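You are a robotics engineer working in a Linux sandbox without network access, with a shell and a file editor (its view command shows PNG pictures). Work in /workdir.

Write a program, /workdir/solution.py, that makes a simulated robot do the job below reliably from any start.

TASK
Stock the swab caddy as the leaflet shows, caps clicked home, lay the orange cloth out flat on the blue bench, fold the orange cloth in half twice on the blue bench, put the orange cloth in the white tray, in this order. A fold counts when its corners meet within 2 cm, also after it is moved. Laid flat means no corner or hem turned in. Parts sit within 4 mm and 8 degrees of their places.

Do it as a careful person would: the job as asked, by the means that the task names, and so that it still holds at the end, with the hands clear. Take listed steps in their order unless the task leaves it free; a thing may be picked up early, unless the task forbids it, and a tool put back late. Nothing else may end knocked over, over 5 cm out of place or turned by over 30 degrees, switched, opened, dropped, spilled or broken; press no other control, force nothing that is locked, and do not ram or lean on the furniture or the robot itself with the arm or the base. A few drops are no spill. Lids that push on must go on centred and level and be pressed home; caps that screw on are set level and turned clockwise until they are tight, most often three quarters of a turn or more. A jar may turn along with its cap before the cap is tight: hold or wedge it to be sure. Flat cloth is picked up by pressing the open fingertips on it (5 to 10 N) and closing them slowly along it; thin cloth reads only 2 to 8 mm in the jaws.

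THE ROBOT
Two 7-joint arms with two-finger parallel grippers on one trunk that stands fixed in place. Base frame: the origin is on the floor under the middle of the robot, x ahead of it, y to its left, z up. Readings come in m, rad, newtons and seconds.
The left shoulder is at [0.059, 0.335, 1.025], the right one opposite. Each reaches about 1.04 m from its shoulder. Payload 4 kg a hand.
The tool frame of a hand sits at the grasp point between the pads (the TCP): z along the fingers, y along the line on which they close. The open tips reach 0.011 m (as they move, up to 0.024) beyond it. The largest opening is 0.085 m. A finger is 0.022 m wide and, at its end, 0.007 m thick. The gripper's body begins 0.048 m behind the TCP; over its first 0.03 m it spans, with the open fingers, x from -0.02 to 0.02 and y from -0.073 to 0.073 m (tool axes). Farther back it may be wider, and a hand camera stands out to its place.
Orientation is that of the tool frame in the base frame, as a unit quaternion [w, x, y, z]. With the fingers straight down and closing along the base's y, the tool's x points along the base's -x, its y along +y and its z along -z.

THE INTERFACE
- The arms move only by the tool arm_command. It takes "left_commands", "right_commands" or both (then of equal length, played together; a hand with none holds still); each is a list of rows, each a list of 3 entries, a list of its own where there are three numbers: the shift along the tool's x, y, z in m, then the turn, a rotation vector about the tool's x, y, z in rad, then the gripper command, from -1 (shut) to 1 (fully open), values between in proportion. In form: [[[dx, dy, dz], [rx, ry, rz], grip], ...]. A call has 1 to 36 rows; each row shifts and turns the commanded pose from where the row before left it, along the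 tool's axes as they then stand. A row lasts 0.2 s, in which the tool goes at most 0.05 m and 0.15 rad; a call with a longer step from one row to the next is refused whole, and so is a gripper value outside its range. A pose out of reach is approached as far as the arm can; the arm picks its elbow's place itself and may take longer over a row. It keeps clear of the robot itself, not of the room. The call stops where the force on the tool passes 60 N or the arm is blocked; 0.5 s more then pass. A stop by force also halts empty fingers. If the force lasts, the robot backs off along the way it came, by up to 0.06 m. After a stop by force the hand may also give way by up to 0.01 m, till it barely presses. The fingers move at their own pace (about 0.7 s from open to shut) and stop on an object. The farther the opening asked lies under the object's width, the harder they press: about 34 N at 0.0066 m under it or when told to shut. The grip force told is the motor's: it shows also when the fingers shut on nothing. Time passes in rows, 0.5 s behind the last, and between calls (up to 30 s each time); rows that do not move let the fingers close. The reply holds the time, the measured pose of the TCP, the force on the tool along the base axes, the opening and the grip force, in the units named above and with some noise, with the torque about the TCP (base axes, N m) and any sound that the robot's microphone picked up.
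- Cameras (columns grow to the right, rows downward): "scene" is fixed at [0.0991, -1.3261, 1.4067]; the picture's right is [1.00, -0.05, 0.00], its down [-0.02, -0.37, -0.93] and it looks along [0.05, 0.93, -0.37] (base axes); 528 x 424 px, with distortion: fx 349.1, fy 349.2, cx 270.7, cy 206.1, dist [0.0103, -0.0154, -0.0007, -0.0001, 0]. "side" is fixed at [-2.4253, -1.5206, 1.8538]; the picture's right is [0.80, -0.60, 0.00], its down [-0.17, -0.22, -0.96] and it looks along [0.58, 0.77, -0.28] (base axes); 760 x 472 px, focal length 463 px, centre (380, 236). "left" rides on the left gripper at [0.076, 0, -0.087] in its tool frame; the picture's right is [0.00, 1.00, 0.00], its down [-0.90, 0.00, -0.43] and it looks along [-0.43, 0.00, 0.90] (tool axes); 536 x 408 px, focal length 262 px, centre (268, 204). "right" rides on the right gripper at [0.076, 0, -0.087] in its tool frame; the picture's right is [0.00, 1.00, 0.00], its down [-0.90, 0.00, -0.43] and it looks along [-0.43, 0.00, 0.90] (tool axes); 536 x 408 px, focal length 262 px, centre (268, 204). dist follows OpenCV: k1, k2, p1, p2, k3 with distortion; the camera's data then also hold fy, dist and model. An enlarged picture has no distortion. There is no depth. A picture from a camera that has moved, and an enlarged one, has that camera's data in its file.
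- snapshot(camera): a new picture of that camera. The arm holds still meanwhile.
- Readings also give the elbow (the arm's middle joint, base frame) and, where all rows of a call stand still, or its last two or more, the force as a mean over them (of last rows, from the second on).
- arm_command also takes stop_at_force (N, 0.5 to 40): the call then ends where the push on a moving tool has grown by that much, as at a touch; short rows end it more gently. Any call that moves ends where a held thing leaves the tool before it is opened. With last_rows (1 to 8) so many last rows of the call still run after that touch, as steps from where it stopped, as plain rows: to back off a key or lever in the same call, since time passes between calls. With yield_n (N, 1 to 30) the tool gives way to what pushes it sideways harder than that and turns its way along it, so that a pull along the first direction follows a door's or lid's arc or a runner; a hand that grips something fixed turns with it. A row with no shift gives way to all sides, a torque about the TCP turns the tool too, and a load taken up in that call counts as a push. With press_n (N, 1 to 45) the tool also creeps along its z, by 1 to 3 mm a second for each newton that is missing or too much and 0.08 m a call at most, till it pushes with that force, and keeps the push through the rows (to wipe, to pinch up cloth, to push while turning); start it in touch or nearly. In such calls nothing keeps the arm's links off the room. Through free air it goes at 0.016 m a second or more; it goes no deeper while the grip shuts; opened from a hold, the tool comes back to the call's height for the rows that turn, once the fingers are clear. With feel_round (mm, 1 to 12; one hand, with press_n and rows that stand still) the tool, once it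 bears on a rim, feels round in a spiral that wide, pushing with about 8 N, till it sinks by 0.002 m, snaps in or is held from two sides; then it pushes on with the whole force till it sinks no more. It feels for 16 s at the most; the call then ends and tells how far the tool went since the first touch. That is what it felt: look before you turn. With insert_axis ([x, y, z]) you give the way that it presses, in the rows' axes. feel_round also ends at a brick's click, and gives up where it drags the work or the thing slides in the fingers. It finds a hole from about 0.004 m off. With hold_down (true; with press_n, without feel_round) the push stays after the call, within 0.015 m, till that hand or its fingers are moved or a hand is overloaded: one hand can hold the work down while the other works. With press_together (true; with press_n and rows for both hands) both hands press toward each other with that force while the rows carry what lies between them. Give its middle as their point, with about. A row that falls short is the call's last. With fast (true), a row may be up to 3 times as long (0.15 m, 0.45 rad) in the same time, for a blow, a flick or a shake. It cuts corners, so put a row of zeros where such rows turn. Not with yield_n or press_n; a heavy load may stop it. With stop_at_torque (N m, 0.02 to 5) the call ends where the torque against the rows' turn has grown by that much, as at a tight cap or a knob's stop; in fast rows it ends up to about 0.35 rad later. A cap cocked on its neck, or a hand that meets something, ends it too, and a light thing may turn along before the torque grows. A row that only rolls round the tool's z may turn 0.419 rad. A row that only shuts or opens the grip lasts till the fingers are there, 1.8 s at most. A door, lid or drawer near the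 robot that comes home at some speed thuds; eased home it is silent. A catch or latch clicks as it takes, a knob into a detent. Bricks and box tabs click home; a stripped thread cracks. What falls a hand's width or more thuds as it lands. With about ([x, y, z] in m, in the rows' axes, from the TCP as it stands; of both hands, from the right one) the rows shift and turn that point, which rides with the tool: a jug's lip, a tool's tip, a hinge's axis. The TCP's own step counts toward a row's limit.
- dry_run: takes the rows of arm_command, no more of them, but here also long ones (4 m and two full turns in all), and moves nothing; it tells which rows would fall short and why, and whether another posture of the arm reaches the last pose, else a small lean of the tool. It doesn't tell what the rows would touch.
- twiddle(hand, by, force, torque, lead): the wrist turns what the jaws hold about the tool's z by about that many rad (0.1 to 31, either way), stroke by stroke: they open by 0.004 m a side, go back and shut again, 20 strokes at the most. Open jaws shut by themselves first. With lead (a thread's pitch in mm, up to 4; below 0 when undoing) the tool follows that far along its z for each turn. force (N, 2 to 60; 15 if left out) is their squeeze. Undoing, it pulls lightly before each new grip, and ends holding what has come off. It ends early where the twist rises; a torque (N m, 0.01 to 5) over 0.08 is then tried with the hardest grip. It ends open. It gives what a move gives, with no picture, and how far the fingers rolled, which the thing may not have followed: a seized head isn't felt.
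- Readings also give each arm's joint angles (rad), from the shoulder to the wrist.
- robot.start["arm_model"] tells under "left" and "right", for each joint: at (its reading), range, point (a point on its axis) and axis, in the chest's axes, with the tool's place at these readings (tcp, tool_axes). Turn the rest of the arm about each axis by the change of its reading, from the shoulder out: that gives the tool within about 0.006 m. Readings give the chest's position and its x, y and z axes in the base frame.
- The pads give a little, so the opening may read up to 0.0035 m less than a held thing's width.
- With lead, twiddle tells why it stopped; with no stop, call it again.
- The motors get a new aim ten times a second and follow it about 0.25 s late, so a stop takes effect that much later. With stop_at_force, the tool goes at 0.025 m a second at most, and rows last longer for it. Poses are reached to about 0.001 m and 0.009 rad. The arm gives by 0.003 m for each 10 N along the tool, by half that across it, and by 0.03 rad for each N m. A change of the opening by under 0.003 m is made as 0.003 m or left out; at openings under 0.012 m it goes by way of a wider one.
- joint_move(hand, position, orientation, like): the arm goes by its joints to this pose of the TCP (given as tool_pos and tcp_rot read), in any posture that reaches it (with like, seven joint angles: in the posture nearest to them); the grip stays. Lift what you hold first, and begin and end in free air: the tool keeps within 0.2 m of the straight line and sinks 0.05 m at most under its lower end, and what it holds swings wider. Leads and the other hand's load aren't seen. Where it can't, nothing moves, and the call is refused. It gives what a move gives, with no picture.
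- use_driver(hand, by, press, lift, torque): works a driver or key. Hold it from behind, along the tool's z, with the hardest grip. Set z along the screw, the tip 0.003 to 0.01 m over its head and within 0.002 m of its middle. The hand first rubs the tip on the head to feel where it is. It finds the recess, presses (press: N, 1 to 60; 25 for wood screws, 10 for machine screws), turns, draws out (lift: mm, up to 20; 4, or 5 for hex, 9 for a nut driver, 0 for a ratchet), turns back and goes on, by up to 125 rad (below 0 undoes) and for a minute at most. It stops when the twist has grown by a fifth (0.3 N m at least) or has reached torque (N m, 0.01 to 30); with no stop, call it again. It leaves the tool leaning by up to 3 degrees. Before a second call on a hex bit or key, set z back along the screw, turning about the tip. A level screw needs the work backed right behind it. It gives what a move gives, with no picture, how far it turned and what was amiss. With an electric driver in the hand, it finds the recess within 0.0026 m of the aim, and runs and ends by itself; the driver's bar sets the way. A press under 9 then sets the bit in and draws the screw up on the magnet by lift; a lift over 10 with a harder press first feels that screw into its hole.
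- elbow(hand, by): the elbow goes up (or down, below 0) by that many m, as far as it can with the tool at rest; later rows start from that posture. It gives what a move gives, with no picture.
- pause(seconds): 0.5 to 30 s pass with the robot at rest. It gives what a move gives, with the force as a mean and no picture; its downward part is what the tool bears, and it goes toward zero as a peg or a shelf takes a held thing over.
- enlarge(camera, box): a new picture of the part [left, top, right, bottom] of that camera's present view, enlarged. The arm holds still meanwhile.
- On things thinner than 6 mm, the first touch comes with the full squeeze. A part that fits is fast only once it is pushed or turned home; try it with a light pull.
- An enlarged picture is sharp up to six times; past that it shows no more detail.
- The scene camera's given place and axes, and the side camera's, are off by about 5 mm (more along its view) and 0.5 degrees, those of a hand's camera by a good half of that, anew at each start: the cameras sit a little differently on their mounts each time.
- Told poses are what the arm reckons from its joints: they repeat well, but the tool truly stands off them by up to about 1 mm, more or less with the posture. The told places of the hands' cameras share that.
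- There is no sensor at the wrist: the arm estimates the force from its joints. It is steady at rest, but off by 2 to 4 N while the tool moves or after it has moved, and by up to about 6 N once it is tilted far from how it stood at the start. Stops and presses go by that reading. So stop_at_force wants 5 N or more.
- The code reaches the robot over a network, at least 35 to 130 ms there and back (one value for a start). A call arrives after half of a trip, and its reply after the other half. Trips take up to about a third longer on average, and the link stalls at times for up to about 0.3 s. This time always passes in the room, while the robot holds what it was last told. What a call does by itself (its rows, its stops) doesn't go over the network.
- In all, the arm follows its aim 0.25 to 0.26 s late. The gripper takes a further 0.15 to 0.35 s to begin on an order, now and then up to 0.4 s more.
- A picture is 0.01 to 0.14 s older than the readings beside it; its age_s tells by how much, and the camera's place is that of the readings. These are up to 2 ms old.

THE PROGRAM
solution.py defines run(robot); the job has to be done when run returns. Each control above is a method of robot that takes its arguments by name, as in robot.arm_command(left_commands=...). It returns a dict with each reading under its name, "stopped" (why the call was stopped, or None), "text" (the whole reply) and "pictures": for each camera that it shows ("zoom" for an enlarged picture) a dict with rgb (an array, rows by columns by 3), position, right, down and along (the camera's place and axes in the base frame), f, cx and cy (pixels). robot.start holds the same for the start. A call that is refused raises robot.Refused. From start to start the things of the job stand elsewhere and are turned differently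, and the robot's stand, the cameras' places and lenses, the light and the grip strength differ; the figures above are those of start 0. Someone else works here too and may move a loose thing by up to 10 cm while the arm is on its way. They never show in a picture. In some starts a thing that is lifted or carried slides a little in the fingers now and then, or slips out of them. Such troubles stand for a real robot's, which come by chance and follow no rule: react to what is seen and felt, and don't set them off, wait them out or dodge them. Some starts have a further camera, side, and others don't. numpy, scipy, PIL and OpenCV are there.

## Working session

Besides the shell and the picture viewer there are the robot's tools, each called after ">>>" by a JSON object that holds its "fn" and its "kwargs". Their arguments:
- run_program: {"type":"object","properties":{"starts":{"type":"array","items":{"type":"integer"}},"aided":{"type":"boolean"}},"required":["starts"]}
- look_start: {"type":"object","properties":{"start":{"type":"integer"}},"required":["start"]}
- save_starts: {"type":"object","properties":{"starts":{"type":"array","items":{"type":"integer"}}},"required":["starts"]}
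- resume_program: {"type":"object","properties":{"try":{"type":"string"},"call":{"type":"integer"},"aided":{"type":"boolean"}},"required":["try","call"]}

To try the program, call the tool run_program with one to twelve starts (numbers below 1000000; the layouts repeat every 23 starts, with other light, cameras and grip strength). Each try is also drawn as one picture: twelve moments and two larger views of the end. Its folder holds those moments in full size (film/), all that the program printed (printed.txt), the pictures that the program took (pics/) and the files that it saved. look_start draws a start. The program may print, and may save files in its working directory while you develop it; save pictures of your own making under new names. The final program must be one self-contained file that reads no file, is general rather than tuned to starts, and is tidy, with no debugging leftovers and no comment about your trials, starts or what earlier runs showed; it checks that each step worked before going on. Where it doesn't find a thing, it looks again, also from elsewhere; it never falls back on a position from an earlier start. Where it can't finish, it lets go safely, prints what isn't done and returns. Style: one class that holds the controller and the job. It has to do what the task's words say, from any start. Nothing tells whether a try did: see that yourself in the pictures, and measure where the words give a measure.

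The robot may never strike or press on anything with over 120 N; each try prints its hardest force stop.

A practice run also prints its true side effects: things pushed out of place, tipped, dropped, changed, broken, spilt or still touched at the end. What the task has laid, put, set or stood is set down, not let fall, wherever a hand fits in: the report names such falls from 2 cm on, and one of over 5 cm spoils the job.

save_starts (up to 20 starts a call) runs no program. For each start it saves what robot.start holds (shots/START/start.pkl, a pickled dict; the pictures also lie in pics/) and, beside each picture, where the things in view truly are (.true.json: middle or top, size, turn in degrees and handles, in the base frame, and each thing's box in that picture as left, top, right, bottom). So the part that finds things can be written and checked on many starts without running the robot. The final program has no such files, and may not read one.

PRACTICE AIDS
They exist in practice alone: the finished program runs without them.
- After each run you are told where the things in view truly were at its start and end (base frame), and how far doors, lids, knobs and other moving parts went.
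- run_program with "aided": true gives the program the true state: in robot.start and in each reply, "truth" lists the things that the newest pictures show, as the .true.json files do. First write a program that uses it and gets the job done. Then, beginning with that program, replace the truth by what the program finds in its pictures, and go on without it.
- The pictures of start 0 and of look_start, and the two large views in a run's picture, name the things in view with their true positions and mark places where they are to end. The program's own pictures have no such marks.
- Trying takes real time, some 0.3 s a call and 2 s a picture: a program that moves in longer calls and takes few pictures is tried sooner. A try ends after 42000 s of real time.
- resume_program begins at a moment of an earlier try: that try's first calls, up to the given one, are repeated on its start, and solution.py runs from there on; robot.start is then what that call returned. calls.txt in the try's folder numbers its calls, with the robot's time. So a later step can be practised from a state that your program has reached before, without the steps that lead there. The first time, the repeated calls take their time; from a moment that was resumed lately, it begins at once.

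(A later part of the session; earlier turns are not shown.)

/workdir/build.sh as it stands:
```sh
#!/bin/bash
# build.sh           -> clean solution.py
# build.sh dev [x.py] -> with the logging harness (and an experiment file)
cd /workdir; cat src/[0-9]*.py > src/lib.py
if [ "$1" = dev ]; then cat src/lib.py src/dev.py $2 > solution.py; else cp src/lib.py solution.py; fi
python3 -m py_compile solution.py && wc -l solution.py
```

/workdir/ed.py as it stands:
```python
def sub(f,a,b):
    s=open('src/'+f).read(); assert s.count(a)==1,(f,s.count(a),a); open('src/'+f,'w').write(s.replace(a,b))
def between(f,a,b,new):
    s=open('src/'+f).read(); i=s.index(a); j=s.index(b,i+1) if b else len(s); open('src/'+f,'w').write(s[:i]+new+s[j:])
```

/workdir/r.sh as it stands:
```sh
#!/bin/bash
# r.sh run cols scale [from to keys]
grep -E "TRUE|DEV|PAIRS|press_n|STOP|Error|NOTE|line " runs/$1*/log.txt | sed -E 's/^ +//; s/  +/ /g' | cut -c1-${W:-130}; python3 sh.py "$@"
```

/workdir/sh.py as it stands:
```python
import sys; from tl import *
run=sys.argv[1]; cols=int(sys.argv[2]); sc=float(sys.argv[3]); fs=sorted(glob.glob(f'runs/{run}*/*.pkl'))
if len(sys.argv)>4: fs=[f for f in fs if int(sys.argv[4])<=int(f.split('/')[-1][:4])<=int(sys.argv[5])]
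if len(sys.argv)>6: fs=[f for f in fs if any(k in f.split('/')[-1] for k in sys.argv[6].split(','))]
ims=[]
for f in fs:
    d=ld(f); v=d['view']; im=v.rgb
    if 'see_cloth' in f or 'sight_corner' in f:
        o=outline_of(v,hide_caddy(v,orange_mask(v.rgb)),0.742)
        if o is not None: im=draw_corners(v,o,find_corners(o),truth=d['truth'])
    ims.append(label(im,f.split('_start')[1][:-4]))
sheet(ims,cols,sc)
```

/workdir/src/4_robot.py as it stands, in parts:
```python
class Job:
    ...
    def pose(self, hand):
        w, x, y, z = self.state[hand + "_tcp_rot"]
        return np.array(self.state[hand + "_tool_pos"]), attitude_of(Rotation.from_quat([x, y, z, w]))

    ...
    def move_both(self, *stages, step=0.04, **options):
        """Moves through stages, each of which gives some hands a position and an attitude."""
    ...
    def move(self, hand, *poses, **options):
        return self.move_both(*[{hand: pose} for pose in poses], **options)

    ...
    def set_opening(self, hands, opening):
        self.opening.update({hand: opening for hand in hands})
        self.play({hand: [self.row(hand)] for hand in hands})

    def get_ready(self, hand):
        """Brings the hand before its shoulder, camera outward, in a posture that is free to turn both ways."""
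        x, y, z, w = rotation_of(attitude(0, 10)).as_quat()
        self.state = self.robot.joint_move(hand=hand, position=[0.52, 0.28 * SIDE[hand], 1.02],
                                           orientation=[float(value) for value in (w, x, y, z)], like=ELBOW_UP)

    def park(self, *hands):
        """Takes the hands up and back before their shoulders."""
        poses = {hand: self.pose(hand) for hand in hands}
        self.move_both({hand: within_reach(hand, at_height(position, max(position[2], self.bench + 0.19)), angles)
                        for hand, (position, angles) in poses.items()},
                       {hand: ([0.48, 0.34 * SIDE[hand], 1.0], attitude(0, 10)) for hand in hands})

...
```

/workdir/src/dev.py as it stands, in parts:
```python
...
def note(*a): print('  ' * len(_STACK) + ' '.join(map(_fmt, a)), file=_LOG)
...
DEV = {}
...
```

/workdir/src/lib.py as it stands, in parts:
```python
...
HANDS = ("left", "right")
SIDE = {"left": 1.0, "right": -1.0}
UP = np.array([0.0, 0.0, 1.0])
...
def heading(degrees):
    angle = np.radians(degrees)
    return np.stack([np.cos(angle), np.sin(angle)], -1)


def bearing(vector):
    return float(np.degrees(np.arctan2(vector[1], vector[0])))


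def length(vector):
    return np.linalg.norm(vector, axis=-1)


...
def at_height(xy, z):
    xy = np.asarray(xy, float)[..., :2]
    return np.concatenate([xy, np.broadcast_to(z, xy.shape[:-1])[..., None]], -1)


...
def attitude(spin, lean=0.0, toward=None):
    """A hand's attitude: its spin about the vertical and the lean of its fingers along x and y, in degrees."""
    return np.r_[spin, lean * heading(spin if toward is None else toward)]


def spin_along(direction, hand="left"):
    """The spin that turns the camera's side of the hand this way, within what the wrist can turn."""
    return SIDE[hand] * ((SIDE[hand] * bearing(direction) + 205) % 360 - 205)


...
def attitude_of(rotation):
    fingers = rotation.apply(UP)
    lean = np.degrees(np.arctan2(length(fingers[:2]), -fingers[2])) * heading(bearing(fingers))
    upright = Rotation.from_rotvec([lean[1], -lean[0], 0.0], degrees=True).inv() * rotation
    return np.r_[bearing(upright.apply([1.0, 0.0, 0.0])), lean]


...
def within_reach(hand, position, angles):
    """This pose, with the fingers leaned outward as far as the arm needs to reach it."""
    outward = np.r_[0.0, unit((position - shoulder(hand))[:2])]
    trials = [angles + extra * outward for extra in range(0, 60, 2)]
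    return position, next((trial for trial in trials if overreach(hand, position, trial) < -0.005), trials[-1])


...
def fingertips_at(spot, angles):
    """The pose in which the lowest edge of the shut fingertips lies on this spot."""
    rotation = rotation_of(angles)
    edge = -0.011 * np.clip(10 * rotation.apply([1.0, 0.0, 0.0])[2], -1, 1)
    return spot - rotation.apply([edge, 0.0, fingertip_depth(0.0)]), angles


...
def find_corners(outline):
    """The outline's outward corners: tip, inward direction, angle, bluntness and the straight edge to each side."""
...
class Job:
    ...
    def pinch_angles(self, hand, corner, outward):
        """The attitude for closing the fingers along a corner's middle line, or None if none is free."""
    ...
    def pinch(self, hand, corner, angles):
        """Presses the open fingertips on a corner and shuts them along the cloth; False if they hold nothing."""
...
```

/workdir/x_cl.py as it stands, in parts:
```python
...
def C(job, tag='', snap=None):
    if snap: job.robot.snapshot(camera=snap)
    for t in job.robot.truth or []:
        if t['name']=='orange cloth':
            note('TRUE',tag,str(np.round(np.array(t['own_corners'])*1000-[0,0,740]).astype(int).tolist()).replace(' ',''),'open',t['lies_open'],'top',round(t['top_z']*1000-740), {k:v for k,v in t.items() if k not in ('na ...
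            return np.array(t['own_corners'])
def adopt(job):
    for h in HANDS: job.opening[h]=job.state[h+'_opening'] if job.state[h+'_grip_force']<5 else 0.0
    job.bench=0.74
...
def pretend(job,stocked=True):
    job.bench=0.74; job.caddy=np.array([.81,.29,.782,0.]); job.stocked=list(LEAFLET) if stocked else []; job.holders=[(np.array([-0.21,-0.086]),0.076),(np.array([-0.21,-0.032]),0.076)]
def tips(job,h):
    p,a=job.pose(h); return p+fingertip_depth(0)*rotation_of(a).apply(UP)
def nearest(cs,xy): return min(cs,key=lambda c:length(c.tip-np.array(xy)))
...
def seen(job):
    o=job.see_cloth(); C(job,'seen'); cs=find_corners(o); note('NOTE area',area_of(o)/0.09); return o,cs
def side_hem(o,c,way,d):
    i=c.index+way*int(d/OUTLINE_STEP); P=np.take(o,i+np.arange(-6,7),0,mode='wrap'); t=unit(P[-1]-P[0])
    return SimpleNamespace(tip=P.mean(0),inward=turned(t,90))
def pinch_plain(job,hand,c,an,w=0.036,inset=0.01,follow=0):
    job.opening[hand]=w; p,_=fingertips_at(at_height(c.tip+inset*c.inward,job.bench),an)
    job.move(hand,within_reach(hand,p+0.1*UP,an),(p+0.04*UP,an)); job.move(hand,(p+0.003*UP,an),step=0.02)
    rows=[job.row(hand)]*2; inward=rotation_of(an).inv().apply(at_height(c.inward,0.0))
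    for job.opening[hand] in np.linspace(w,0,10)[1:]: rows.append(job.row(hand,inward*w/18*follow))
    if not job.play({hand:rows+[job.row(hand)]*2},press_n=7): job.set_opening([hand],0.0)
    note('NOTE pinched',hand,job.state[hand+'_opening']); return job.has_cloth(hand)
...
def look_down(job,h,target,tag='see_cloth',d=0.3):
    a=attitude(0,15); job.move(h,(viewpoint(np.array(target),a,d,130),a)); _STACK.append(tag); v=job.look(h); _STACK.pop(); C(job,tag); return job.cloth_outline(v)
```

>>> {"fn": "run_program", "kwargs": {"starts": [1], "aided": true}}

```text
start 1: the program ran to its end; ended at 50 s after 20 calls; force stops 0; side effects: cad cloth is still touched; picture: runs/034_start1/film.png
truly, at the start (base frame, m): alcohol spray middle [0.685, 0.375, 0.799], turned -90.0 degrees; swab tube middle [0.6, 0.375, 0.785], turned -90.0 degrees; swab tube middle [0.6, 0.325, 0.785], turned -90.0 degrees; inspection torch middle [0.685, 0.25, 0.79], turned -90.0 degrees; die brush middle [0.689, 0.19, 0.754], turned -90.0 degrees; test strip vial middle [0.733, 0.33, 0.776], turned -90.0 degrees; spray cap middle [0.685, 0.312, 0.762], turned -90.0 degrees; test swab middle [0.6, 0.257, 0.786], turned -90.0 degrees; test swab middle [0.603, 0.204, 0.786], turned -90.0 degrees; orange cloth middle [0.745, -0.082, 0.76], its own corners [[0.823, -0.037, 0.741], [0.801, -0.12, 0.741], [0.777, -0.111, 0.785], [0.708, 0.019, 0.741]], 24% lying open; blue bench top [0.81, 0.05, 0.74], turned -90.0 degrees; white tray top [0.743, -0.4, 0.744], turned -65.0 degrees; caddy board middle [0.71, 0.29, 0.769], turned -90.0 degrees; swab caddy middle [0.81, 0.29, 0.765], turned -90.0 degrees; cloth tray middle [0.743, -0.4, 0.752], turned -65.0 degrees
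truly, at the end (base frame, m): alcohol spray middle [0.685, 0.375, 0.799], turned -90.0 degrees; swab tube middle [0.6, 0.375, 0.785], turned -90.0 degrees; swab tube middle [0.6, 0.325, 0.785], turned -90.0 degrees; inspection torch middle [0.685, 0.25, 0.79], turned -90.0 degrees; die brush middle [0.689, 0.19, 0.754], turned -90.0 degrees; test strip vial middle [0.733, 0.33, 0.776], turned -90.0 degrees; spray cap middle [0.685, 0.312, 0.762], turned -90.0 degrees; test swab middle [0.6, 0.257, 0.786], turned -90.0 degrees; test swab middle [0.6, 0.207, 0.786], turned -90.0 degrees; orange cloth middle [0.63, 0.112, 0.775], its own corners [[0.67, 0.016, 0.762], [0.629, -0.025, 0.742], [0.583, 0.084, 0.741], [0.622, 0.243, 0.892]], 29% lying open; blue bench top [0.81, 0.05, 0.74], turned -90.0 degrees; white tray top [0.743, -0.4, 0.744], turned -65.0 degrees; caddy board middle [0.71, 0.29, 0.769], turned -90.0 degrees; swab caddy middle [0.81, 0.29, 0.765], turned -90.0 degrees; caddy leaflet middle [1.007, 0.418, 0.873], turned -90.0 degrees; pink mailer left front ear middle [0.701, 0.252, 0.501], turned to -0.0 degrees (shut 90.0, open 0.0)
truly, parts that move: pink mailer front wall turns from 90 (shut) to 0 (open) degrees: 0 at the start, 0 to 0 on the way, 0 at the end; pink mailer left front ear turns from 90 (shut) to 0 (open) degrees: -0 at the start, -0 to -0 on the way, -0 at the end
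```

```bash
cd /workdir && W=220 ./r.sh 034 3 0.9; tail -3 runs/034*/calls.txt
```

```text
TRUE seen [[823,-37,1],[801,-120,1],[777,-111,45],[708,19,1]] open 0.24 top 58 
NOTE area 0.2126
NOTE an [-12.7322 4.8771 -1.102 ]
#12 t35.5 l [0.727, 0.0046, 0.7675] F[0.7, -0.1, 6.8] op 0.0016 press_n=7 
TRUE pinched [[823,-37,1],[801,-121,1],[751,-101,51],[699,16,12]] open 0.25 top 59 
TRUE hang [[677,-110,151],[619,-119,51],[609,-134,189],[621,-90,424]] open 0.14 top 438 
TRUE trail [[670,15,22],[630,-25,2],[583,84,1],[622,243,152]] open 0.29 top 158 
TRUE see_cloth [[670,16,22],[629,-25,2],[583,84,1],[622,243,152]] open 0.29 top 157 
NOTE tip {index=321 tip=[ 0.663 -0.0379] inward=[-0.4189 0.908 ] runs=(0.1038, 0.1169) angle=79.06 blunt=0.003912}
18 48.4 s arm_command
19 49.5 s pause
20 49.6 s snapshot
```

View /workdir/v/m.png

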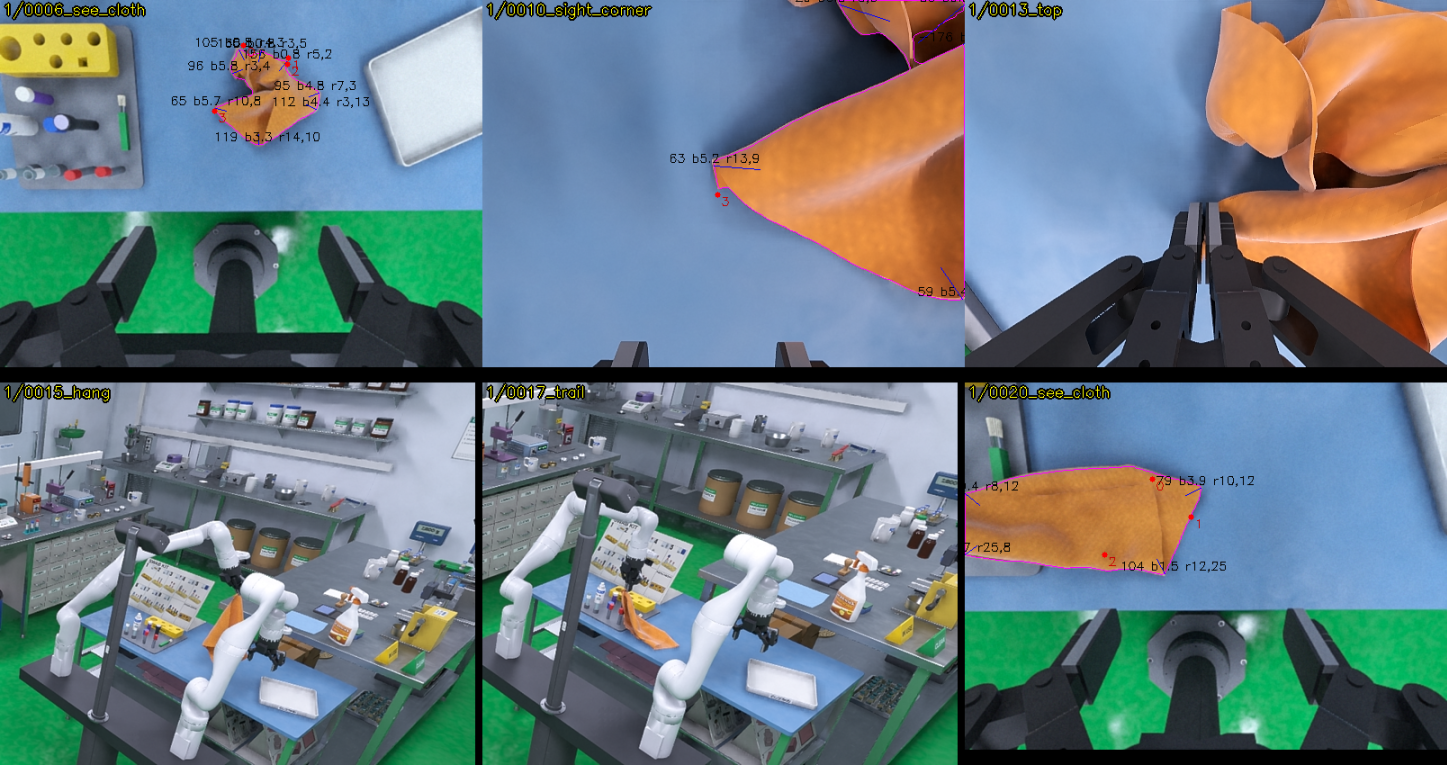

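```bash
cd /workdir && cat >> x_cl.py <<'E'
def spread2(job,lead='left',xe=0.815,sweep=0,outward=False,most=0.42,wipe=0.0,op=0.025,pics=True):
    sp={h:90*SIDE[h]*(1 if outward else -1) for h in HANDS}
    def both(x,z,lean,half,extra=0,back=0.0): return {h:within_reach(h,*fingertips_at(np.array([x-back*(h!=lead),SIDE[h]*half,0.74+z]),attitude(sp[h]+extra*SIDE[h],lean,0))) for h in HANDS}
    half=length(tips(job,'left')-tips(job,'right'))/2-0.005; hang=0.34
    job.move_both({h:within_reach(h,at_height(job.pose(h)[0],0.74+0.2),job.pose(h)[1]) for h in HANDS},both(0.56,hang,5,half),step=0.025)
    job.move_both(both(0.56,hang,5,most/2),step=0.002,stop_at_force=5)
    half=(tips(job,'left')[1]-tips(job,'right')[1])/2-0.003; note('NOTE chord',2*half)
    job.move_both(both(0.53,hang,5,half),step=0.015)
    if pics: C(job,'hang','scene')
    h2=min(half,0.14); back=2*np.sqrt(half**2-h2**2)
    job.move_both(both(0.55,hang-0.05,5,half),both(xe-0.1,0.12,15,(half+h2)/2,0,2*np.sqrt(half**2-((half+h2)/2)**2)),both(xe-0.015,0.025,22,h2,sweep,back),both(xe,0.008,25,h2,sweep,back),step=0.02)
    if pics: C(job,'down','right')
    job.set_opening(HANDS,op)
    job.move_both(both(xe+wipe,0.01,26,h2,sweep,back),both(xe+wipe,0.06,28,h2,sweep,back),step=0.015)
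E
cat > x1.py <<'E'
def main(job):
    pretend(job,False)
    for h in HANDS: job.get_ready(h)
    o,cs=seen(job); A=nearest(cs,(0.72,0.02)); job.park('right')
    an=attitude(-180+(bearing(A.inward)+90)); an=attitude(an[0],-6); note('NOTE an',an)
    job.pinch('left',A,an); C(job,'pinched','left')
    p,a=job.pose('left'); a0=attitude(-90); h='left'
    job.move(h,within_reach(h,p+0.15*UP,a),within_reach(h,np.array([0.64,-0.08,job.bench+0.46]),a0),step=0.025); C(job,'hang','scene')
    job.move(h,within_reach(h,np.array([0.65,-0.04,job.bench+0.39]),a0),within_reach(h,np.array([0.67,0.22,job.bench+0.17]),a0),step=0.02)
    o=look_down(job,'right',[0.65,-0.04,0.74]); cs=find_corners(o); T=min(cs,key=lambda c:c.tip[1]); note('NOTE tip',T)
    P=side_hem(o,T,-1,0.10); V=nearest(cs,P.tip)
    if length(V.tip-P.tip)<0.04: P=V
    note('NOTE P',P); an=job.pinch_angles('right',P,False); note('NOTE an',an)
    pinch_plain(job,'right',P,an); spread2(job)
    seen(job)
DEV.update(main=main)
E
./build.sh dev "x_cl.py x1.py"
```

```text
1273 solution.py
```

>>> {"fn": "run_program", "kwargs": {"starts": [1], "aided": true}}

```text
start 1: the program ran to its end; ended at 180 s after 55 calls; force stops 0; side effects: none; picture: runs/035_start1/film.png
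truly, at the start (base frame, m): alcohol spray middle [0.685, 0.375, 0.799], turned -90.0 degrees; swab tube middle [0.6, 0.375, 0.785], turned -90.0 degrees; swab tube middle [0.6, 0.325, 0.785], turned -90.0 degrees; inspection torch middle [0.685, 0.25, 0.79], turned -90.0 degrees; die brush middle [0.689, 0.19, 0.754], turned -90.0 degrees; test strip vial middle [0.733, 0.33, 0.776], turned -90.0 degrees; spray cap middle [0.685, 0.312, 0.762], turned -90.0 degrees; test swab middle [0.6, 0.257, 0.786], turned -90.0 degrees; test swab middle [0.603, 0.204, 0.786], turned -90.0 degrees; orange cloth middle [0.745, -0.082, 0.76], its own corners [[0.823, -0.037, 0.741], [0.801, -0.12, 0.741], [0.777, -0.111, 0.785], [0.708, 0.019, 0.741]], 24% lying open; blue bench top [0.81, 0.05, 0.74], turned -90.0 degrees; white tray top [0.743, -0.4, 0.744], turned -65.0 degrees; caddy board middle [0.71, 0.29, 0.769], turned -90.0 degrees; swab caddy middle [0.81, 0.29, 0.765], turned -90.0 degrees; cloth tray middle [0.743, -0.4, 0.752], turned -65.0 degrees
truly, at the end (base frame, m): alcohol spray middle [0.685, 0.375, 0.799], turned -90.0 degrees; swab tube middle [0.6, 0.375, 0.785], turned -90.0 degrees; swab tube middle [0.6, 0.325, 0.785], turned -90.0 degrees; inspection torch middle [0.685, 0.25, 0.79], turned -90.0 degrees; die brush middle [0.689, 0.19, 0.754], turned -90.0 degrees; test strip vial middle [0.733, 0.33, 0.776], turned -90.0 degrees; spray cap middle [0.685, 0.312, 0.762], turned -90.0 degrees; test swab middle [0.6, 0.257, 0.786], turned -90.0 degrees; test swab middle [0.603, 0.204, 0.786], turned -90.0 degrees; orange cloth middle [0.568, -0.23, 0.762], its own corners [[0.562, -0.199, 0.741], [0.514, -0.303, 0.745], [0.599, -0.316, 0.758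], [0.603, -0.158, 0.743]], 19% lying open; blue bench top [0.81, 0.05, 0.74], turned -90.0 degrees; white tray top [0.743, -0.4, 0.744], turned -65.0 degrees; caddy board middle [0.71, 0.29, 0.769], turned -90.0 degrees; swab caddy middle [0.81, 0.29, 0.765], turned -90.0 degrees; caddy leaflet middle [1.007, 0.418, 0.873], turned -90.0 degrees
truly, parts that move: pink mailer front wall turns from 90 (shut) to 0 (open) degrees: 0 at the start, 0 to 0 on the way, 0 at the end
```

```bash
cd /workdir && W=220 ./r.sh 035 3 0.9 11 99; tail -1 runs/035*/calls.txt
```

```text
TRUE seen [[823,-37,1],[801,-120,1],[777,-111,45],[708,19,1]] open 0.24 top 58 
NOTE area 0.2126
NOTE an [-192.7322 5.8525 -1.3224]
#14 t42.2 l [0.7413, 0.0116, 0.807] F[1.1, 1.0, 0.5] op 0.0000 press_n=7 
TRUE pinched [[823,-37,1],[801,-120,1],[777,-111,45],[708,19,1]] open 0.24 top 58 
TRUE hang [[823,-37,1],[801,-120,1],[777,-111,45],[708,19,1]] open 0.24 top 58 
TRUE see_cloth [[823,-37,1],[801,-120,1],[777,-111,45],[708,19,1]] open 0.24 top 58 
NOTE tip {index=208 tip=[ 0.7442 -0.1809] inward=[-0.3816 0.9243] runs=(0.07017, 0.03344) angle=104 blunt=0.003796}
NOTE P {tip=[ 0.6775 -0.1217] inward=[0.8208 0.5712]}
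NOTE an [124.836 -0. 0. ]
#26 t64.3 r [0.6868, -0.1146, 0.7654] F[1.0, -2.8, 6.9] op 0.0072 press_n=7 
NOTE pinched right 0.0072
NOTE chord 0.6545
TRUE hang [[567,-191,53],[530,-246,130],[590,-269,305],[601,-188,178]] open 0.13 top 371 
TRUE down [[581,-194,40],[541,-250,116],[596,-274,292],[612,-191,166]] open 0.13 top 358 
TRUE seen [[562,-199,1],[514,-303,5],[599,-316,18],[603,-158,3]] open 0.19 top 69 
NOTE area 0.1621
55 180.1 s snapshot
```

View /workdir/v/m.png

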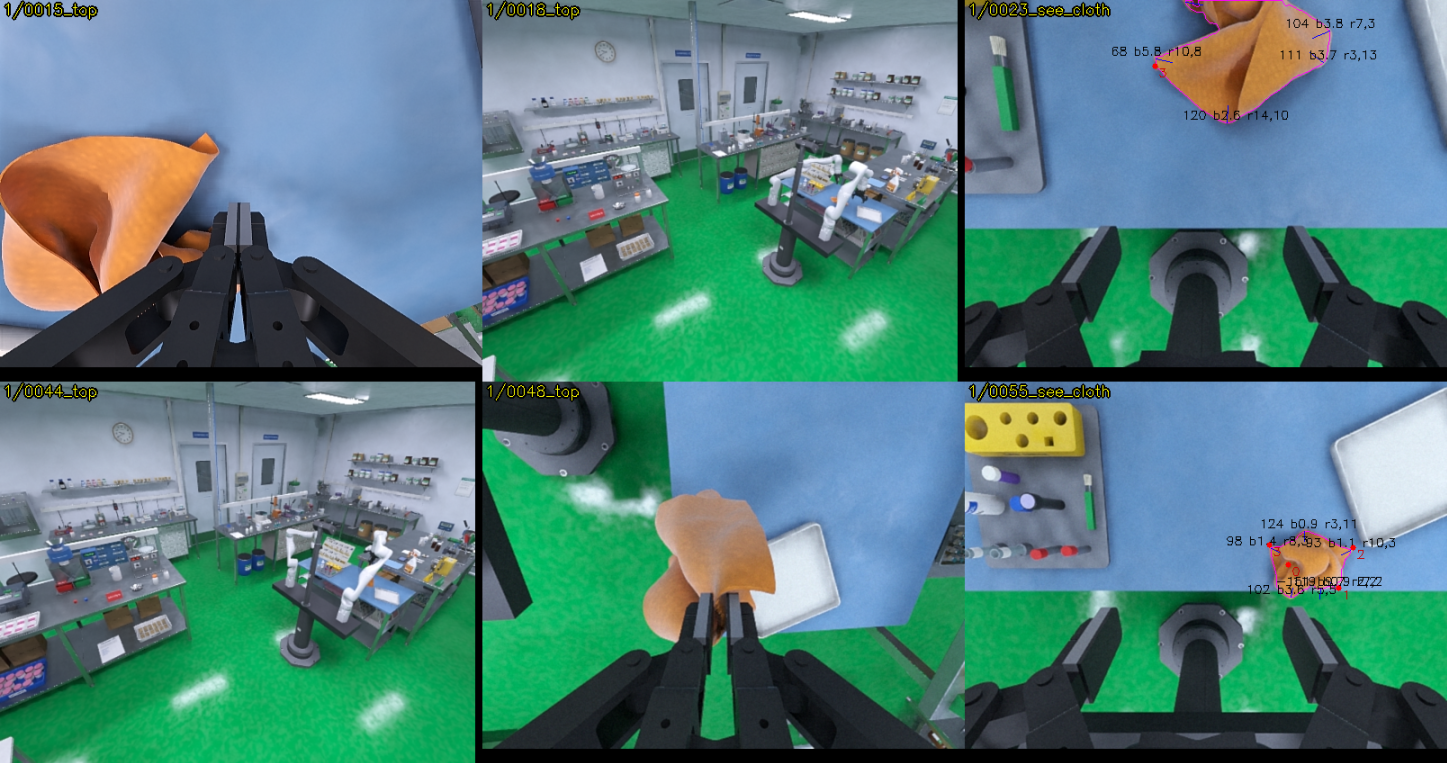

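```bash
cd /workdir && grep -E "^ *#(7|8|9|1[0-7]) " runs/035*/log.txt | cut -c1-170; python3 - <<'E'
import pickle,glob
for f in sorted(glob.glob('runs/035*/001[0-5]*.pkl')):
    s=pickle.load(open(f,'rb'))['state']; print(f,[ (k,v) for k,v in s.items() if 'left' in k and ('joint' in k or 'reach' in k or 'rot' in k)], s['text'][-300:])
import json
d=pickle.load(open('shots/0/start.pkl','rb')); print([j['range'] for j in d['arm_model']['left']['joints']] if 'joints' in d['arm_model']['left'] else d['arm_model']['left'])
E
cat kin.py | head -50
```

```text
  #7 t25.5 r [0.479, -0.34, 1.0004] F[0.0, -1.4, 0.6] op 0.0851  
    #8 t31.5 l [0.7368, 0.0123, 0.8606] F[0.2, 0.3, -0.8] op 0.0356  
    #10 pic 0010_sight_corner
  #11 t35.8 l [0.7354, 0.0135, 0.8564] F[1.1, 0.4, -1.1] op 0.0356  
  #12 t36.6 l [0.7342, 0.0136, 0.8554] F[0.5, 1.2, -0.9] op 0.0356  
  #13 t37.4 l [0.733, 0.0138, 0.8554] F[0.0, 0.6, -0.3] op 0.0356  
  #14 t42.2 l [0.7413, 0.0116, 0.807] F[1.1, 1.0, 0.5] op 0.0000 press_n=7  
#15 pic 0015_top
#16 t44.3 l [0.7408, 0.0126, 0.9489] F[1.4, 0.4, -0.5] op 0.0000  
#17 t45.2 l [0.7407, 0.0127, 0.9494] F[1.4, -0.1, -0.4] op 0.0000  
runs/035_start1/0010_sight_corner.pkl [('left_tcp_rot', [0.085, 0.109, 0.99, -0.015]), ('left_joint angles', [0.276, 1.25, -0.935, 0.522, 0.939, 1.405, 2.667])]  1.13]
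right_ft_torque: [-0.04, -0.08, 0.02]
right_opening: 0.0851
right_grip_force: 0.0
right_joint angles: [-0.429, 0.23, -0.485, 1.798, 0.134, 0.97, -0.105]
right_elbow: [0.1421, -0.374, 1.435]
chest position: [-0.0001, -0.0, 1.0248]
chest axes: [[1.0, 0.0, 0.0], [0.0, 1.0, 0.0], [0.0, 0.0, 1.0]]
runs/035_start1/0015_top.pkl [('left_tcp_rot', [0.089, 0.348, 0.933, 0.008]), ('left_joint angles', [0.223, 1.471, -1.606, 0.569, 1.637, 1.52, 3.061]), ("left joints allow a turn about the tool's z of", [0.0, -6.109])] 0851
right_grip_force: 0.1
right_joint angles: [-0.429, 0.23, -0.485, 1.798, 0.134, 0.97, -0.105]
right_elbow: [0.1421, -0.374, 1.435]
left joints allow a turn about the tool's z of: [0.0, -6.109]
chest position: [-0.0001, -0.0, 1.0248]
chest axes: [[1.0, 0.0, 0.0], [0.0, 1.0, 0.0], [0.0, 0.0, 1.0]]
{'at': [-0.13422, 0.4955, -0.73199, 1.3371, 0.32673, 1.4303, 2.55918], 'range': [[-3.05433, 3.05433], [-2.19911, 2.19911], [-3.05433, 3.05433], [0.03491, 2.53073], [-3.05433, 3.05433], [-2.04204, 2.04204], [-3.05433, 3.05433]], 'point': [[0.06, 0.33, -0.1284], [0.0593, 0.3353, 0.0], [0.1576, 0.355, 0.1851], [0.2536, 0.3632, 0.3722], [0.4229, 0.2445, 0.345], [0.5104, 0.1867, 0.3301], [0.5103, 0.1866, 0.1626]], 'axis': [[0.0, 0.0, -1.0], [-0.1338, 0.991, 0.0], [0.4712, 0.0636, 0.8797], [0.4831, 0.8159, -0.3178], [0.827, -0.5444, -0.1404], [0.5498, 0.8353, 0.0], [-0.0002, 0.0001, -1.0]], 'slides': [False, False, False, False, False, False, False], 'tcp': [0.5102, 0.1866, 0.0206], 'tool_axes': [[-1.0, -0.0004, 0.0002], [-0.0004, 1.0, 0.0001], [-0.0002, 0.0001, -1.0]]}
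import numpy as np,pickle
from scipy.spatial.transform import Rotation as Rot
from scipy.optimize import least_squares
from base import *
d=pickle.load(open('/workdir/shots/0/start.pkl','rb'))
M=d['arm_model']; C=np.array(d['chest position'])
def fk(h,q,pts=False):
    m=M[h]; R=np.eye(3); t=np.zeros(3); P=[]
    for i in range(7):
        a=np.array(m['axis'][i]); a/=np.linalg.norm(a); p=np.array(m['point'][i])
        P.append(R@p+t+C)
        Ri=Rot.from_rotvec(a*(q[i]-m['at'][i])).as_matrix()
        t=R@(p-Ri@p)+t; R=R@Ri
    pos=R@np.array(m['tcp'])+t+C; Rt=R@np.array(m['tool_axes']).T
    return (pos,Rt,P) if pts else (pos,Rt)
def ik(h,p,R,q0=None):
    m=M[h]; rg=np.array(m['range']); q0=np.array(m['at'] if q0 is None else q0)
    def f(q):
        a,b=fk(h,q); return np.r_[a-p,0.3*Rot.from_matrix(b@R.as_matrix().T).as_rotvec(),0.001*(q-q0)]
    r=least_squares(f,np.clip(q0,rg[:,0]+1e-3,rg[:,1]-1e-3),bounds=(rg[:,0],rg[:,1]))
    return r.x,np.linalg.norm(r.fun[:6])
if __name__=='__main__':
    p,R,P=fk('left',M['left']['at'],True); print(p,R,[np.linalg.norm(P[i+1]-P[i]) for i in range(6)],np.linalg.norm(p-P[5]),P[1])
```

```bash
cd /workdir && python3 - <<'E'
from ed import *
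sub('4_robot.py','''        return np.array(self.state[hand + "_tool_pos"]), attitude_of(Rotation.from_quat([x, y, z, w]))''','''        spin, *lean = attitude_of(Rotation.from_quat([x, y, z, w]))
        return np.array(self.state[hand + "_tool_pos"]), np.r_[spin_along(heading(spin), hand), lean]''')
E
sed -i "s/job.pinch('left',A,an); C/assert job.pinch('left',A,an); C/; s/    pinch_plain(job,'right',P,an); spread2/    assert pinch_plain(job,'right',P,an); spread2/; s/C(job,'hang','scene')/C(job,'hang','left')/" x1.py; sed -i "s/if pics: C(job,'hang','scene')/if pics: C(job,'hang','left')/" x_cl.py; ./build.sh dev "x_cl.py x1.py"
```

```text
1274 solution.py
```

>>> {"fn": "run_program", "kwargs": {"starts": [1], "aided": true}}

```text
start 1: the program ran to its end; ended at 95 s after 34 calls; force stops 0; side effects: none; picture: runs/036_start1/film.png
truly, at the start (base frame, m): alcohol spray middle [0.685, 0.375, 0.799], turned -90.0 degrees; swab tube middle [0.6, 0.375, 0.785], turned -90.0 degrees; swab tube middle [0.6, 0.325, 0.785], turned -90.0 degrees; inspection torch middle [0.685, 0.25, 0.79], turned -90.0 degrees; die brush middle [0.689, 0.19, 0.754], turned -90.0 degrees; test strip vial middle [0.733, 0.33, 0.776], turned -90.0 degrees; spray cap middle [0.685, 0.312, 0.762], turned -90.0 degrees; test swab middle [0.6, 0.257, 0.786], turned -90.0 degrees; test swab middle [0.603, 0.204, 0.786], turned -90.0 degrees; orange cloth middle [0.745, -0.082, 0.76], its own corners [[0.823, -0.037, 0.741], [0.801, -0.12, 0.741], [0.777, -0.111, 0.785], [0.708, 0.019, 0.741]], 24% lying open; blue bench top [0.81, 0.05, 0.74], turned -90.0 degrees; white tray top [0.743, -0.4, 0.744], turned -65.0 degrees; caddy board middle [0.71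, 0.29, 0.769], turned -90.0 degrees; swab caddy middle [0.81, 0.29, 0.765], turned -90.0 degrees; cloth tray middle [0.743, -0.4, 0.752], turned -65.0 degrees
truly, at the end (base frame, m): alcohol spray middle [0.685, 0.375, 0.799], turned -90.0 degrees; swab tube middle [0.6, 0.375, 0.785], turned -90.0 degrees; swab tube middle [0.6, 0.325, 0.785], turned -90.0 degrees; inspection torch middle [0.685, 0.25, 0.79], turned -90.0 degrees; die brush middle [0.689, 0.19, 0.754], turned -90.0 degrees; test strip vial middle [0.733, 0.33, 0.776], turned -90.0 degrees; spray cap middle [0.685, 0.312, 0.762], turned -90.0 degrees; test swab middle [0.6, 0.257, 0.786], turned -90.0 degrees; test swab middle [0.603, 0.204, 0.786], turned -90.0 degrees; orange cloth middle [0.756, 0.034, 0.753], its own corners [[0.667, 0.017, 0.741], [0.725, -0.145, 0.748], [0.765, -0.007, 0.741], [0.821, 0.123, 0.763]], 39% lying open; blue bench top [0.81, 0.05, 0.74], turned -90.0 degrees; white tray top [0.743, -0.4, 0.744], turned -65.0 degrees; caddy board middle [0.71, 0.29, 0.769], turned -90.0 degrees; swab caddy middle [0.81, 0.29, 0.765], turned -90.0 degrees
truly, parts that move: pink mailer front wall turns from 90 (shut) to 0 (open) degrees: 0 at the start, 0 to 0 on the way, 0 at the end
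```

```bash
cd /workdir && W=220 ./r.sh 036 3 0.9 11 99; tail -1 runs/036*/calls.txt
```

```text
TRUE seen [[823,-37,1],[801,-120,1],[777,-111,45],[708,19,1]] open 0.24 top 58 
NOTE area 0.2125
NOTE an [-192.7322 5.8525 -1.3224]
#12 t38.8 l [0.724, 0.0061, 0.7677] F[0.0, 1.9, 8.2] op 0.0020 press_n=7 
TRUE pinched [[823,-37,1],[801,-121,1],[750,-102,50],[701,17,13]] open 0.25 top 59 
TRUE hang [[635,-93,157],[632,-143,73],[623,-162,228],[639,-113,445]] open 0.13 top 447 
TRUE see_cloth [[669,96,1],[691,-67,1],[610,59,7],[666,190,154]] open 0.37 top 158 
NOTE tip {index=276 tip=[ 0.6867 -0.0643] inward=[0.2355 0.9719] runs=(0.05754, 0.1778) angle=98.02 blunt=0.0004361}
NOTE P {tip=[0.6341 0.0196] inward=[0.8853 0.4651]}
NOTE an [117.7143 -0. 0. ]
#22 t66.9 r [0.6436, 0.0248, 0.7644] F[-1.4, -1.0, 6.9] op 0.0023 press_n=7 
NOTE pinched right 0.0023
#24 t78.0 l [0.5564, 0.1718, 1.1046] F[0.9, -3.6, 0.3] op 0.0020 r [0.5556, -0.1725, 1.1039] F[1.3, 2.0, 2.6] op 0.0023 stop_at_force=5 STOP stopped in row 31 (right hand): the force on the tool changed by as mu 
NOTE chord 0.3378
TRUE hang [[550,-11,135],[498,-215,276],[581,-48,252],[532,140,350]] open 0.19 top 356 
TRUE down [[641,-11,1],[609,-200,12],[692,-60,1],[805,111,16]] open 0.38 top 38 
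TRUE seen [[667,17,1],[725,-145,8],[765,-7,1],[821,123,23]] open 0.39 top 55 
NOTE area 0.3539
34 95.0 s snapshot
```

View /workdir/v/m.png

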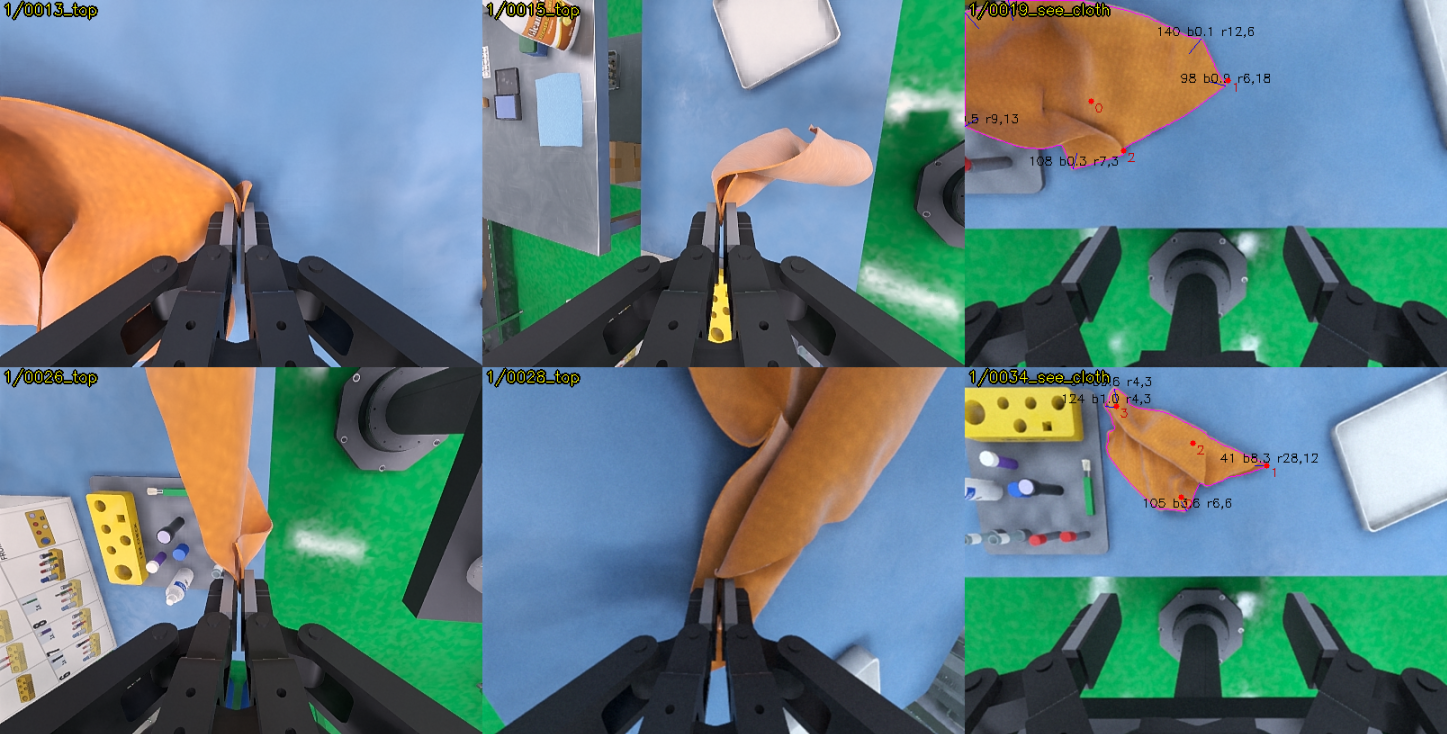

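```bash
cd /workdir && cat >> x_cl.py <<'E'
def scrape(job,lead='left',xe=0.815,sweep=0,outward=False,wipe=0.0,op=0.025,low=0.03,slack=0.003,lean=25,step=0.02):
    sp={h:90*SIDE[h]*(1 if outward else -1) for h in HANDS}
    def both(x,z,lean,half,extra=0,back=0.0): return {h:within_reach(h,*fingertips_at(np.array([x-back*(h!=lead),SIDE[h]*half,0.74+z]),attitude(sp[h]+extra*SIDE[h],lean,0))) for h in HANDS}
    half=(tips(job,'left')[1]-tips(job,'right')[1])/2-slack; h2=min(half,0.14); back=2*np.sqrt(half**2-h2**2)
    z=tips(job,'left')[2]-0.74
    job.move_both(both(0.41,z,0,half),both(0.41,0.1,0,half),step=0.025); C(job,'front','left')
    job.move_both(both(0.5,0.085,0,half),both(0.62,0.08,5,half),both(xe-0.1,low+0.02,15,(half+h2)/2,0,2*np.sqrt(half**2-((half+h2)/2)**2)),both(xe-0.015,0.02,lean-3,h2,sweep,back),both(xe,0.008,lean,h2,sweep,back),step=step)
    C(job,'down','right')
    job.set_opening(HANDS,op)
    job.move_both(both(xe+wipe,0.01,lean,h2,sweep,back),both(xe+wipe,0.06,lean+2,h2,sweep,back),step=0.015)
E
cat > x1.py <<'E'
def main(job):
    pretend(job,False); adopt(job); scrape(job,slack=0); seen(job)
DEV.update(main=main,first=26)
E
./build.sh dev "x_cl.py x1.py"; sed -n 22,30p runs/036*/calls.txt
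```

```text
1271 solution.py
22 66.9 s arm_command
23 71.1 s arm_command
24 78.0 s arm_command
25 79.0 s arm_command
26 79.1 s snapshot
27 84.5 s arm_command
28 84.6 s snapshot
29 85.8 s arm_command
30 87.6 s arm_command
```

>>> {"fn": "resume_program", "kwargs": {"try": "036_start1", "call": 26, "aided": true}}

```text
start 1: the program ran to its end; ended at 99 s after 10 calls; force stops 0; side effects: none; picture: runs/037_start1/film.png
truly, at the start (base frame, m): alcohol spray middle [0.685, 0.375, 0.799], turned -90.0 degrees; swab tube middle [0.6, 0.375, 0.785], turned -90.0 degrees; swab tube middle [0.6, 0.325, 0.785], turned -90.0 degrees; inspection torch middle [0.685, 0.25, 0.79], turned -90.0 degrees; die brush middle [0.689, 0.19, 0.754], turned -90.0 degrees; test strip vial middle [0.733, 0.33, 0.776], turned -90.0 degrees; spray cap middle [0.685, 0.312, 0.762], turned -90.0 degrees; test swab middle [0.6, 0.257, 0.786], turned -90.0 degrees; test swab middle [0.603, 0.204, 0.786], turned -90.0 degrees; orange cloth middle [0.745, -0.082, 0.76], its own corners [[0.823, -0.037, 0.741], [0.801, -0.12, 0.741], [0.777, -0.111, 0.785], [0.708, 0.019, 0.741]], 24% lying open; blue bench top [0.81, 0.05, 0.74], turned -90.0 degrees; white tray top [0.743, -0.4, 0.744], turned -65.0 degrees; caddy board middle [0.71, 0.29, 0.769], turned -90.0 degrees; swab caddy middle [0.81, 0.29, 0.765], turned -90.0 degrees; cloth tray middle [0.743, -0.4, 0.752], turned -65.0 degrees
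truly, at the end (base frame, m): alcohol spray middle [0.685, 0.375, 0.799], turned -90.0 degrees; swab tube middle [0.6, 0.375, 0.785], turned -90.0 degrees; swab tube middle [0.6, 0.325, 0.785], turned -90.0 degrees; inspection torch middle [0.685, 0.25, 0.79], turned -90.0 degrees; die brush middle [0.689, 0.19, 0.754], turned -90.0 degrees; test strip vial middle [0.733, 0.33, 0.776], turned -90.0 degrees; spray cap middle [0.685, 0.312, 0.762], turned -90.0 degrees; test swab middle [0.6, 0.257, 0.786], turned -90.0 degrees; test swab middle [0.603, 0.204, 0.786], turned -90.0 degrees; orange cloth middle [0.755, 0.053, 0.751], its own corners [[0.592, 0.083, 0.741], [0.726, -0.119, 0.742], [0.746, 0.024, 0.741], [0.839, 0.134, 0.765]], 45% lying open; blue bench top [0.81, 0.05, 0.74], turned -90.0 degrees; white tray top [0.743, -0.4, 0.744], turned -65.0 degrees; caddy board middle [0.71, 0.29, 0.769], turned -90.0 degrees; swab caddy middle [0.81, 0.29, 0.765], turned -90.0 degrees
truly, parts that move: pink mailer front wall turns from 90 (shut) to 0 (open) degrees: 0 at the start, 0 to 0 on the way, 0 at the end
```

```bash
cd /workdir && W=220 ./r.sh 037 3 0.9; tail -1 runs/037*/calls.txt
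```

```text
TRUE front [[436,-15,-104],[376,-215,36],[451,-50,8],[412,139,110]] open 0.18 top 116 
TRUE down [[571,70,1],[618,-185,29],[677,-38,1],[805,114,17]] open 0.45 top 37 
TRUE seen [[592,83,1],[726,-119,2],[746,24,1],[839,134,25]] open 0.45 top 57 
NOTE area 0.4257
36 98.8 s snapshot
```

View /workdir/v/m.png

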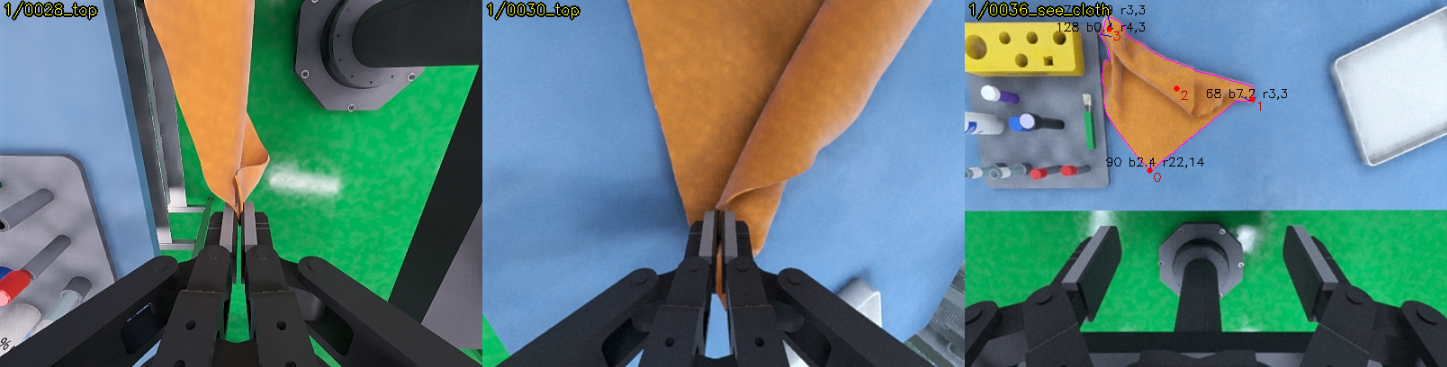

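```bash
cd /workdir && grep -E "^ *#(2[3-9]|30) t" runs/036*/log.txt | cut -c1-150; grep -E "^ *#.* t" runs/037*/log.txt | cut -c1-150
```

```text
#23 t71.1 l [0.558, 0.1164, 1.1036] F[1.3, 0.4, -0.7] op 0.0020 r [0.5567, -0.118, 1.1008] F[1.3, -0.1, 0.5] op 0.0023  
#24 t78.0 l [0.5564, 0.1718, 1.1046] F[0.9, -3.6, 0.3] op 0.0020 r [0.5556, -0.1725, 1.1039] F[1.3, 2.0, 2.6] op 0.0023 stop_at_force=5 STOP stopped i
#25 t79.0 l [0.5292, 0.1697, 1.1037] F[0.9, -2.3, 0.8] op 0.0020 r [0.5291, -0.1691, 1.1034] F[-0.4, 0.7, 1.4] op 0.0023  
#27 t84.5 l [0.8027, 0.1394, 0.7686] F[-0.7, -1.9, 1.9] op 0.0020 r [0.6162, -0.1417, 0.7701] F[1.5, 0.9, 1.1] op 0.0023  
#29 t85.8 l [0.8041, 0.1424, 0.7711] F[1.1, 2.1, 1.6] op 0.0248 r [0.6157, -0.144, 0.7692] F[-0.4, -0.7, 1.0] op 0.0252  
#30 t87.6 l [0.8031, 0.1401, 0.8192] F[1.1, 2.4, -0.7] op 0.0248 r [0.6144, -0.1396, 0.8211] F[0.8, -1.2, 1.7] op 0.0252  
#27 t83.0 l [0.4098, 0.1689, 0.8642] F[0.5, -2.6, 0.3] op 0.0020 r [0.4104, -0.1709, 0.8641] F[-0.8, 2.6, 2.0] op 0.0023  
#29 t88.1 l [0.803, 0.1419, 0.7686] F[-1.4, -0.8, -0.2] op 0.0020 r [0.6136, -0.1401, 0.7702] F[2.0, 2.9, 1.6] op 0.0023  
#31 t89.6 l [0.8052, 0.1451, 0.7711] F[1.1, 2.4, 2.2] op 0.0248 r [0.6132, -0.142, 0.7695] F[-0.9, -0.5, 2.0] op 0.0252  
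#32 t91.2 l [0.8028, 0.1386, 0.8191] F[1.3, 1.4, -0.4] op 0.0248 r [0.6129, -0.1401, 0.8216] F[0.3, -1.0, 1.5] op 0.0252  
    #33 t95.2 l [0.4804, 0.34, 0.9993] F[0.7, 0.4, -0.2] op 0.0851 r [0.4783, -0.339, 0.9993] F[-1.6, 0.5, 3.0] op 0.0851  
  #34 t97.6 r [0.6009, -0.0299, 1.1078] F[0.8, 0.4, 1.3] op 0.0851  
```

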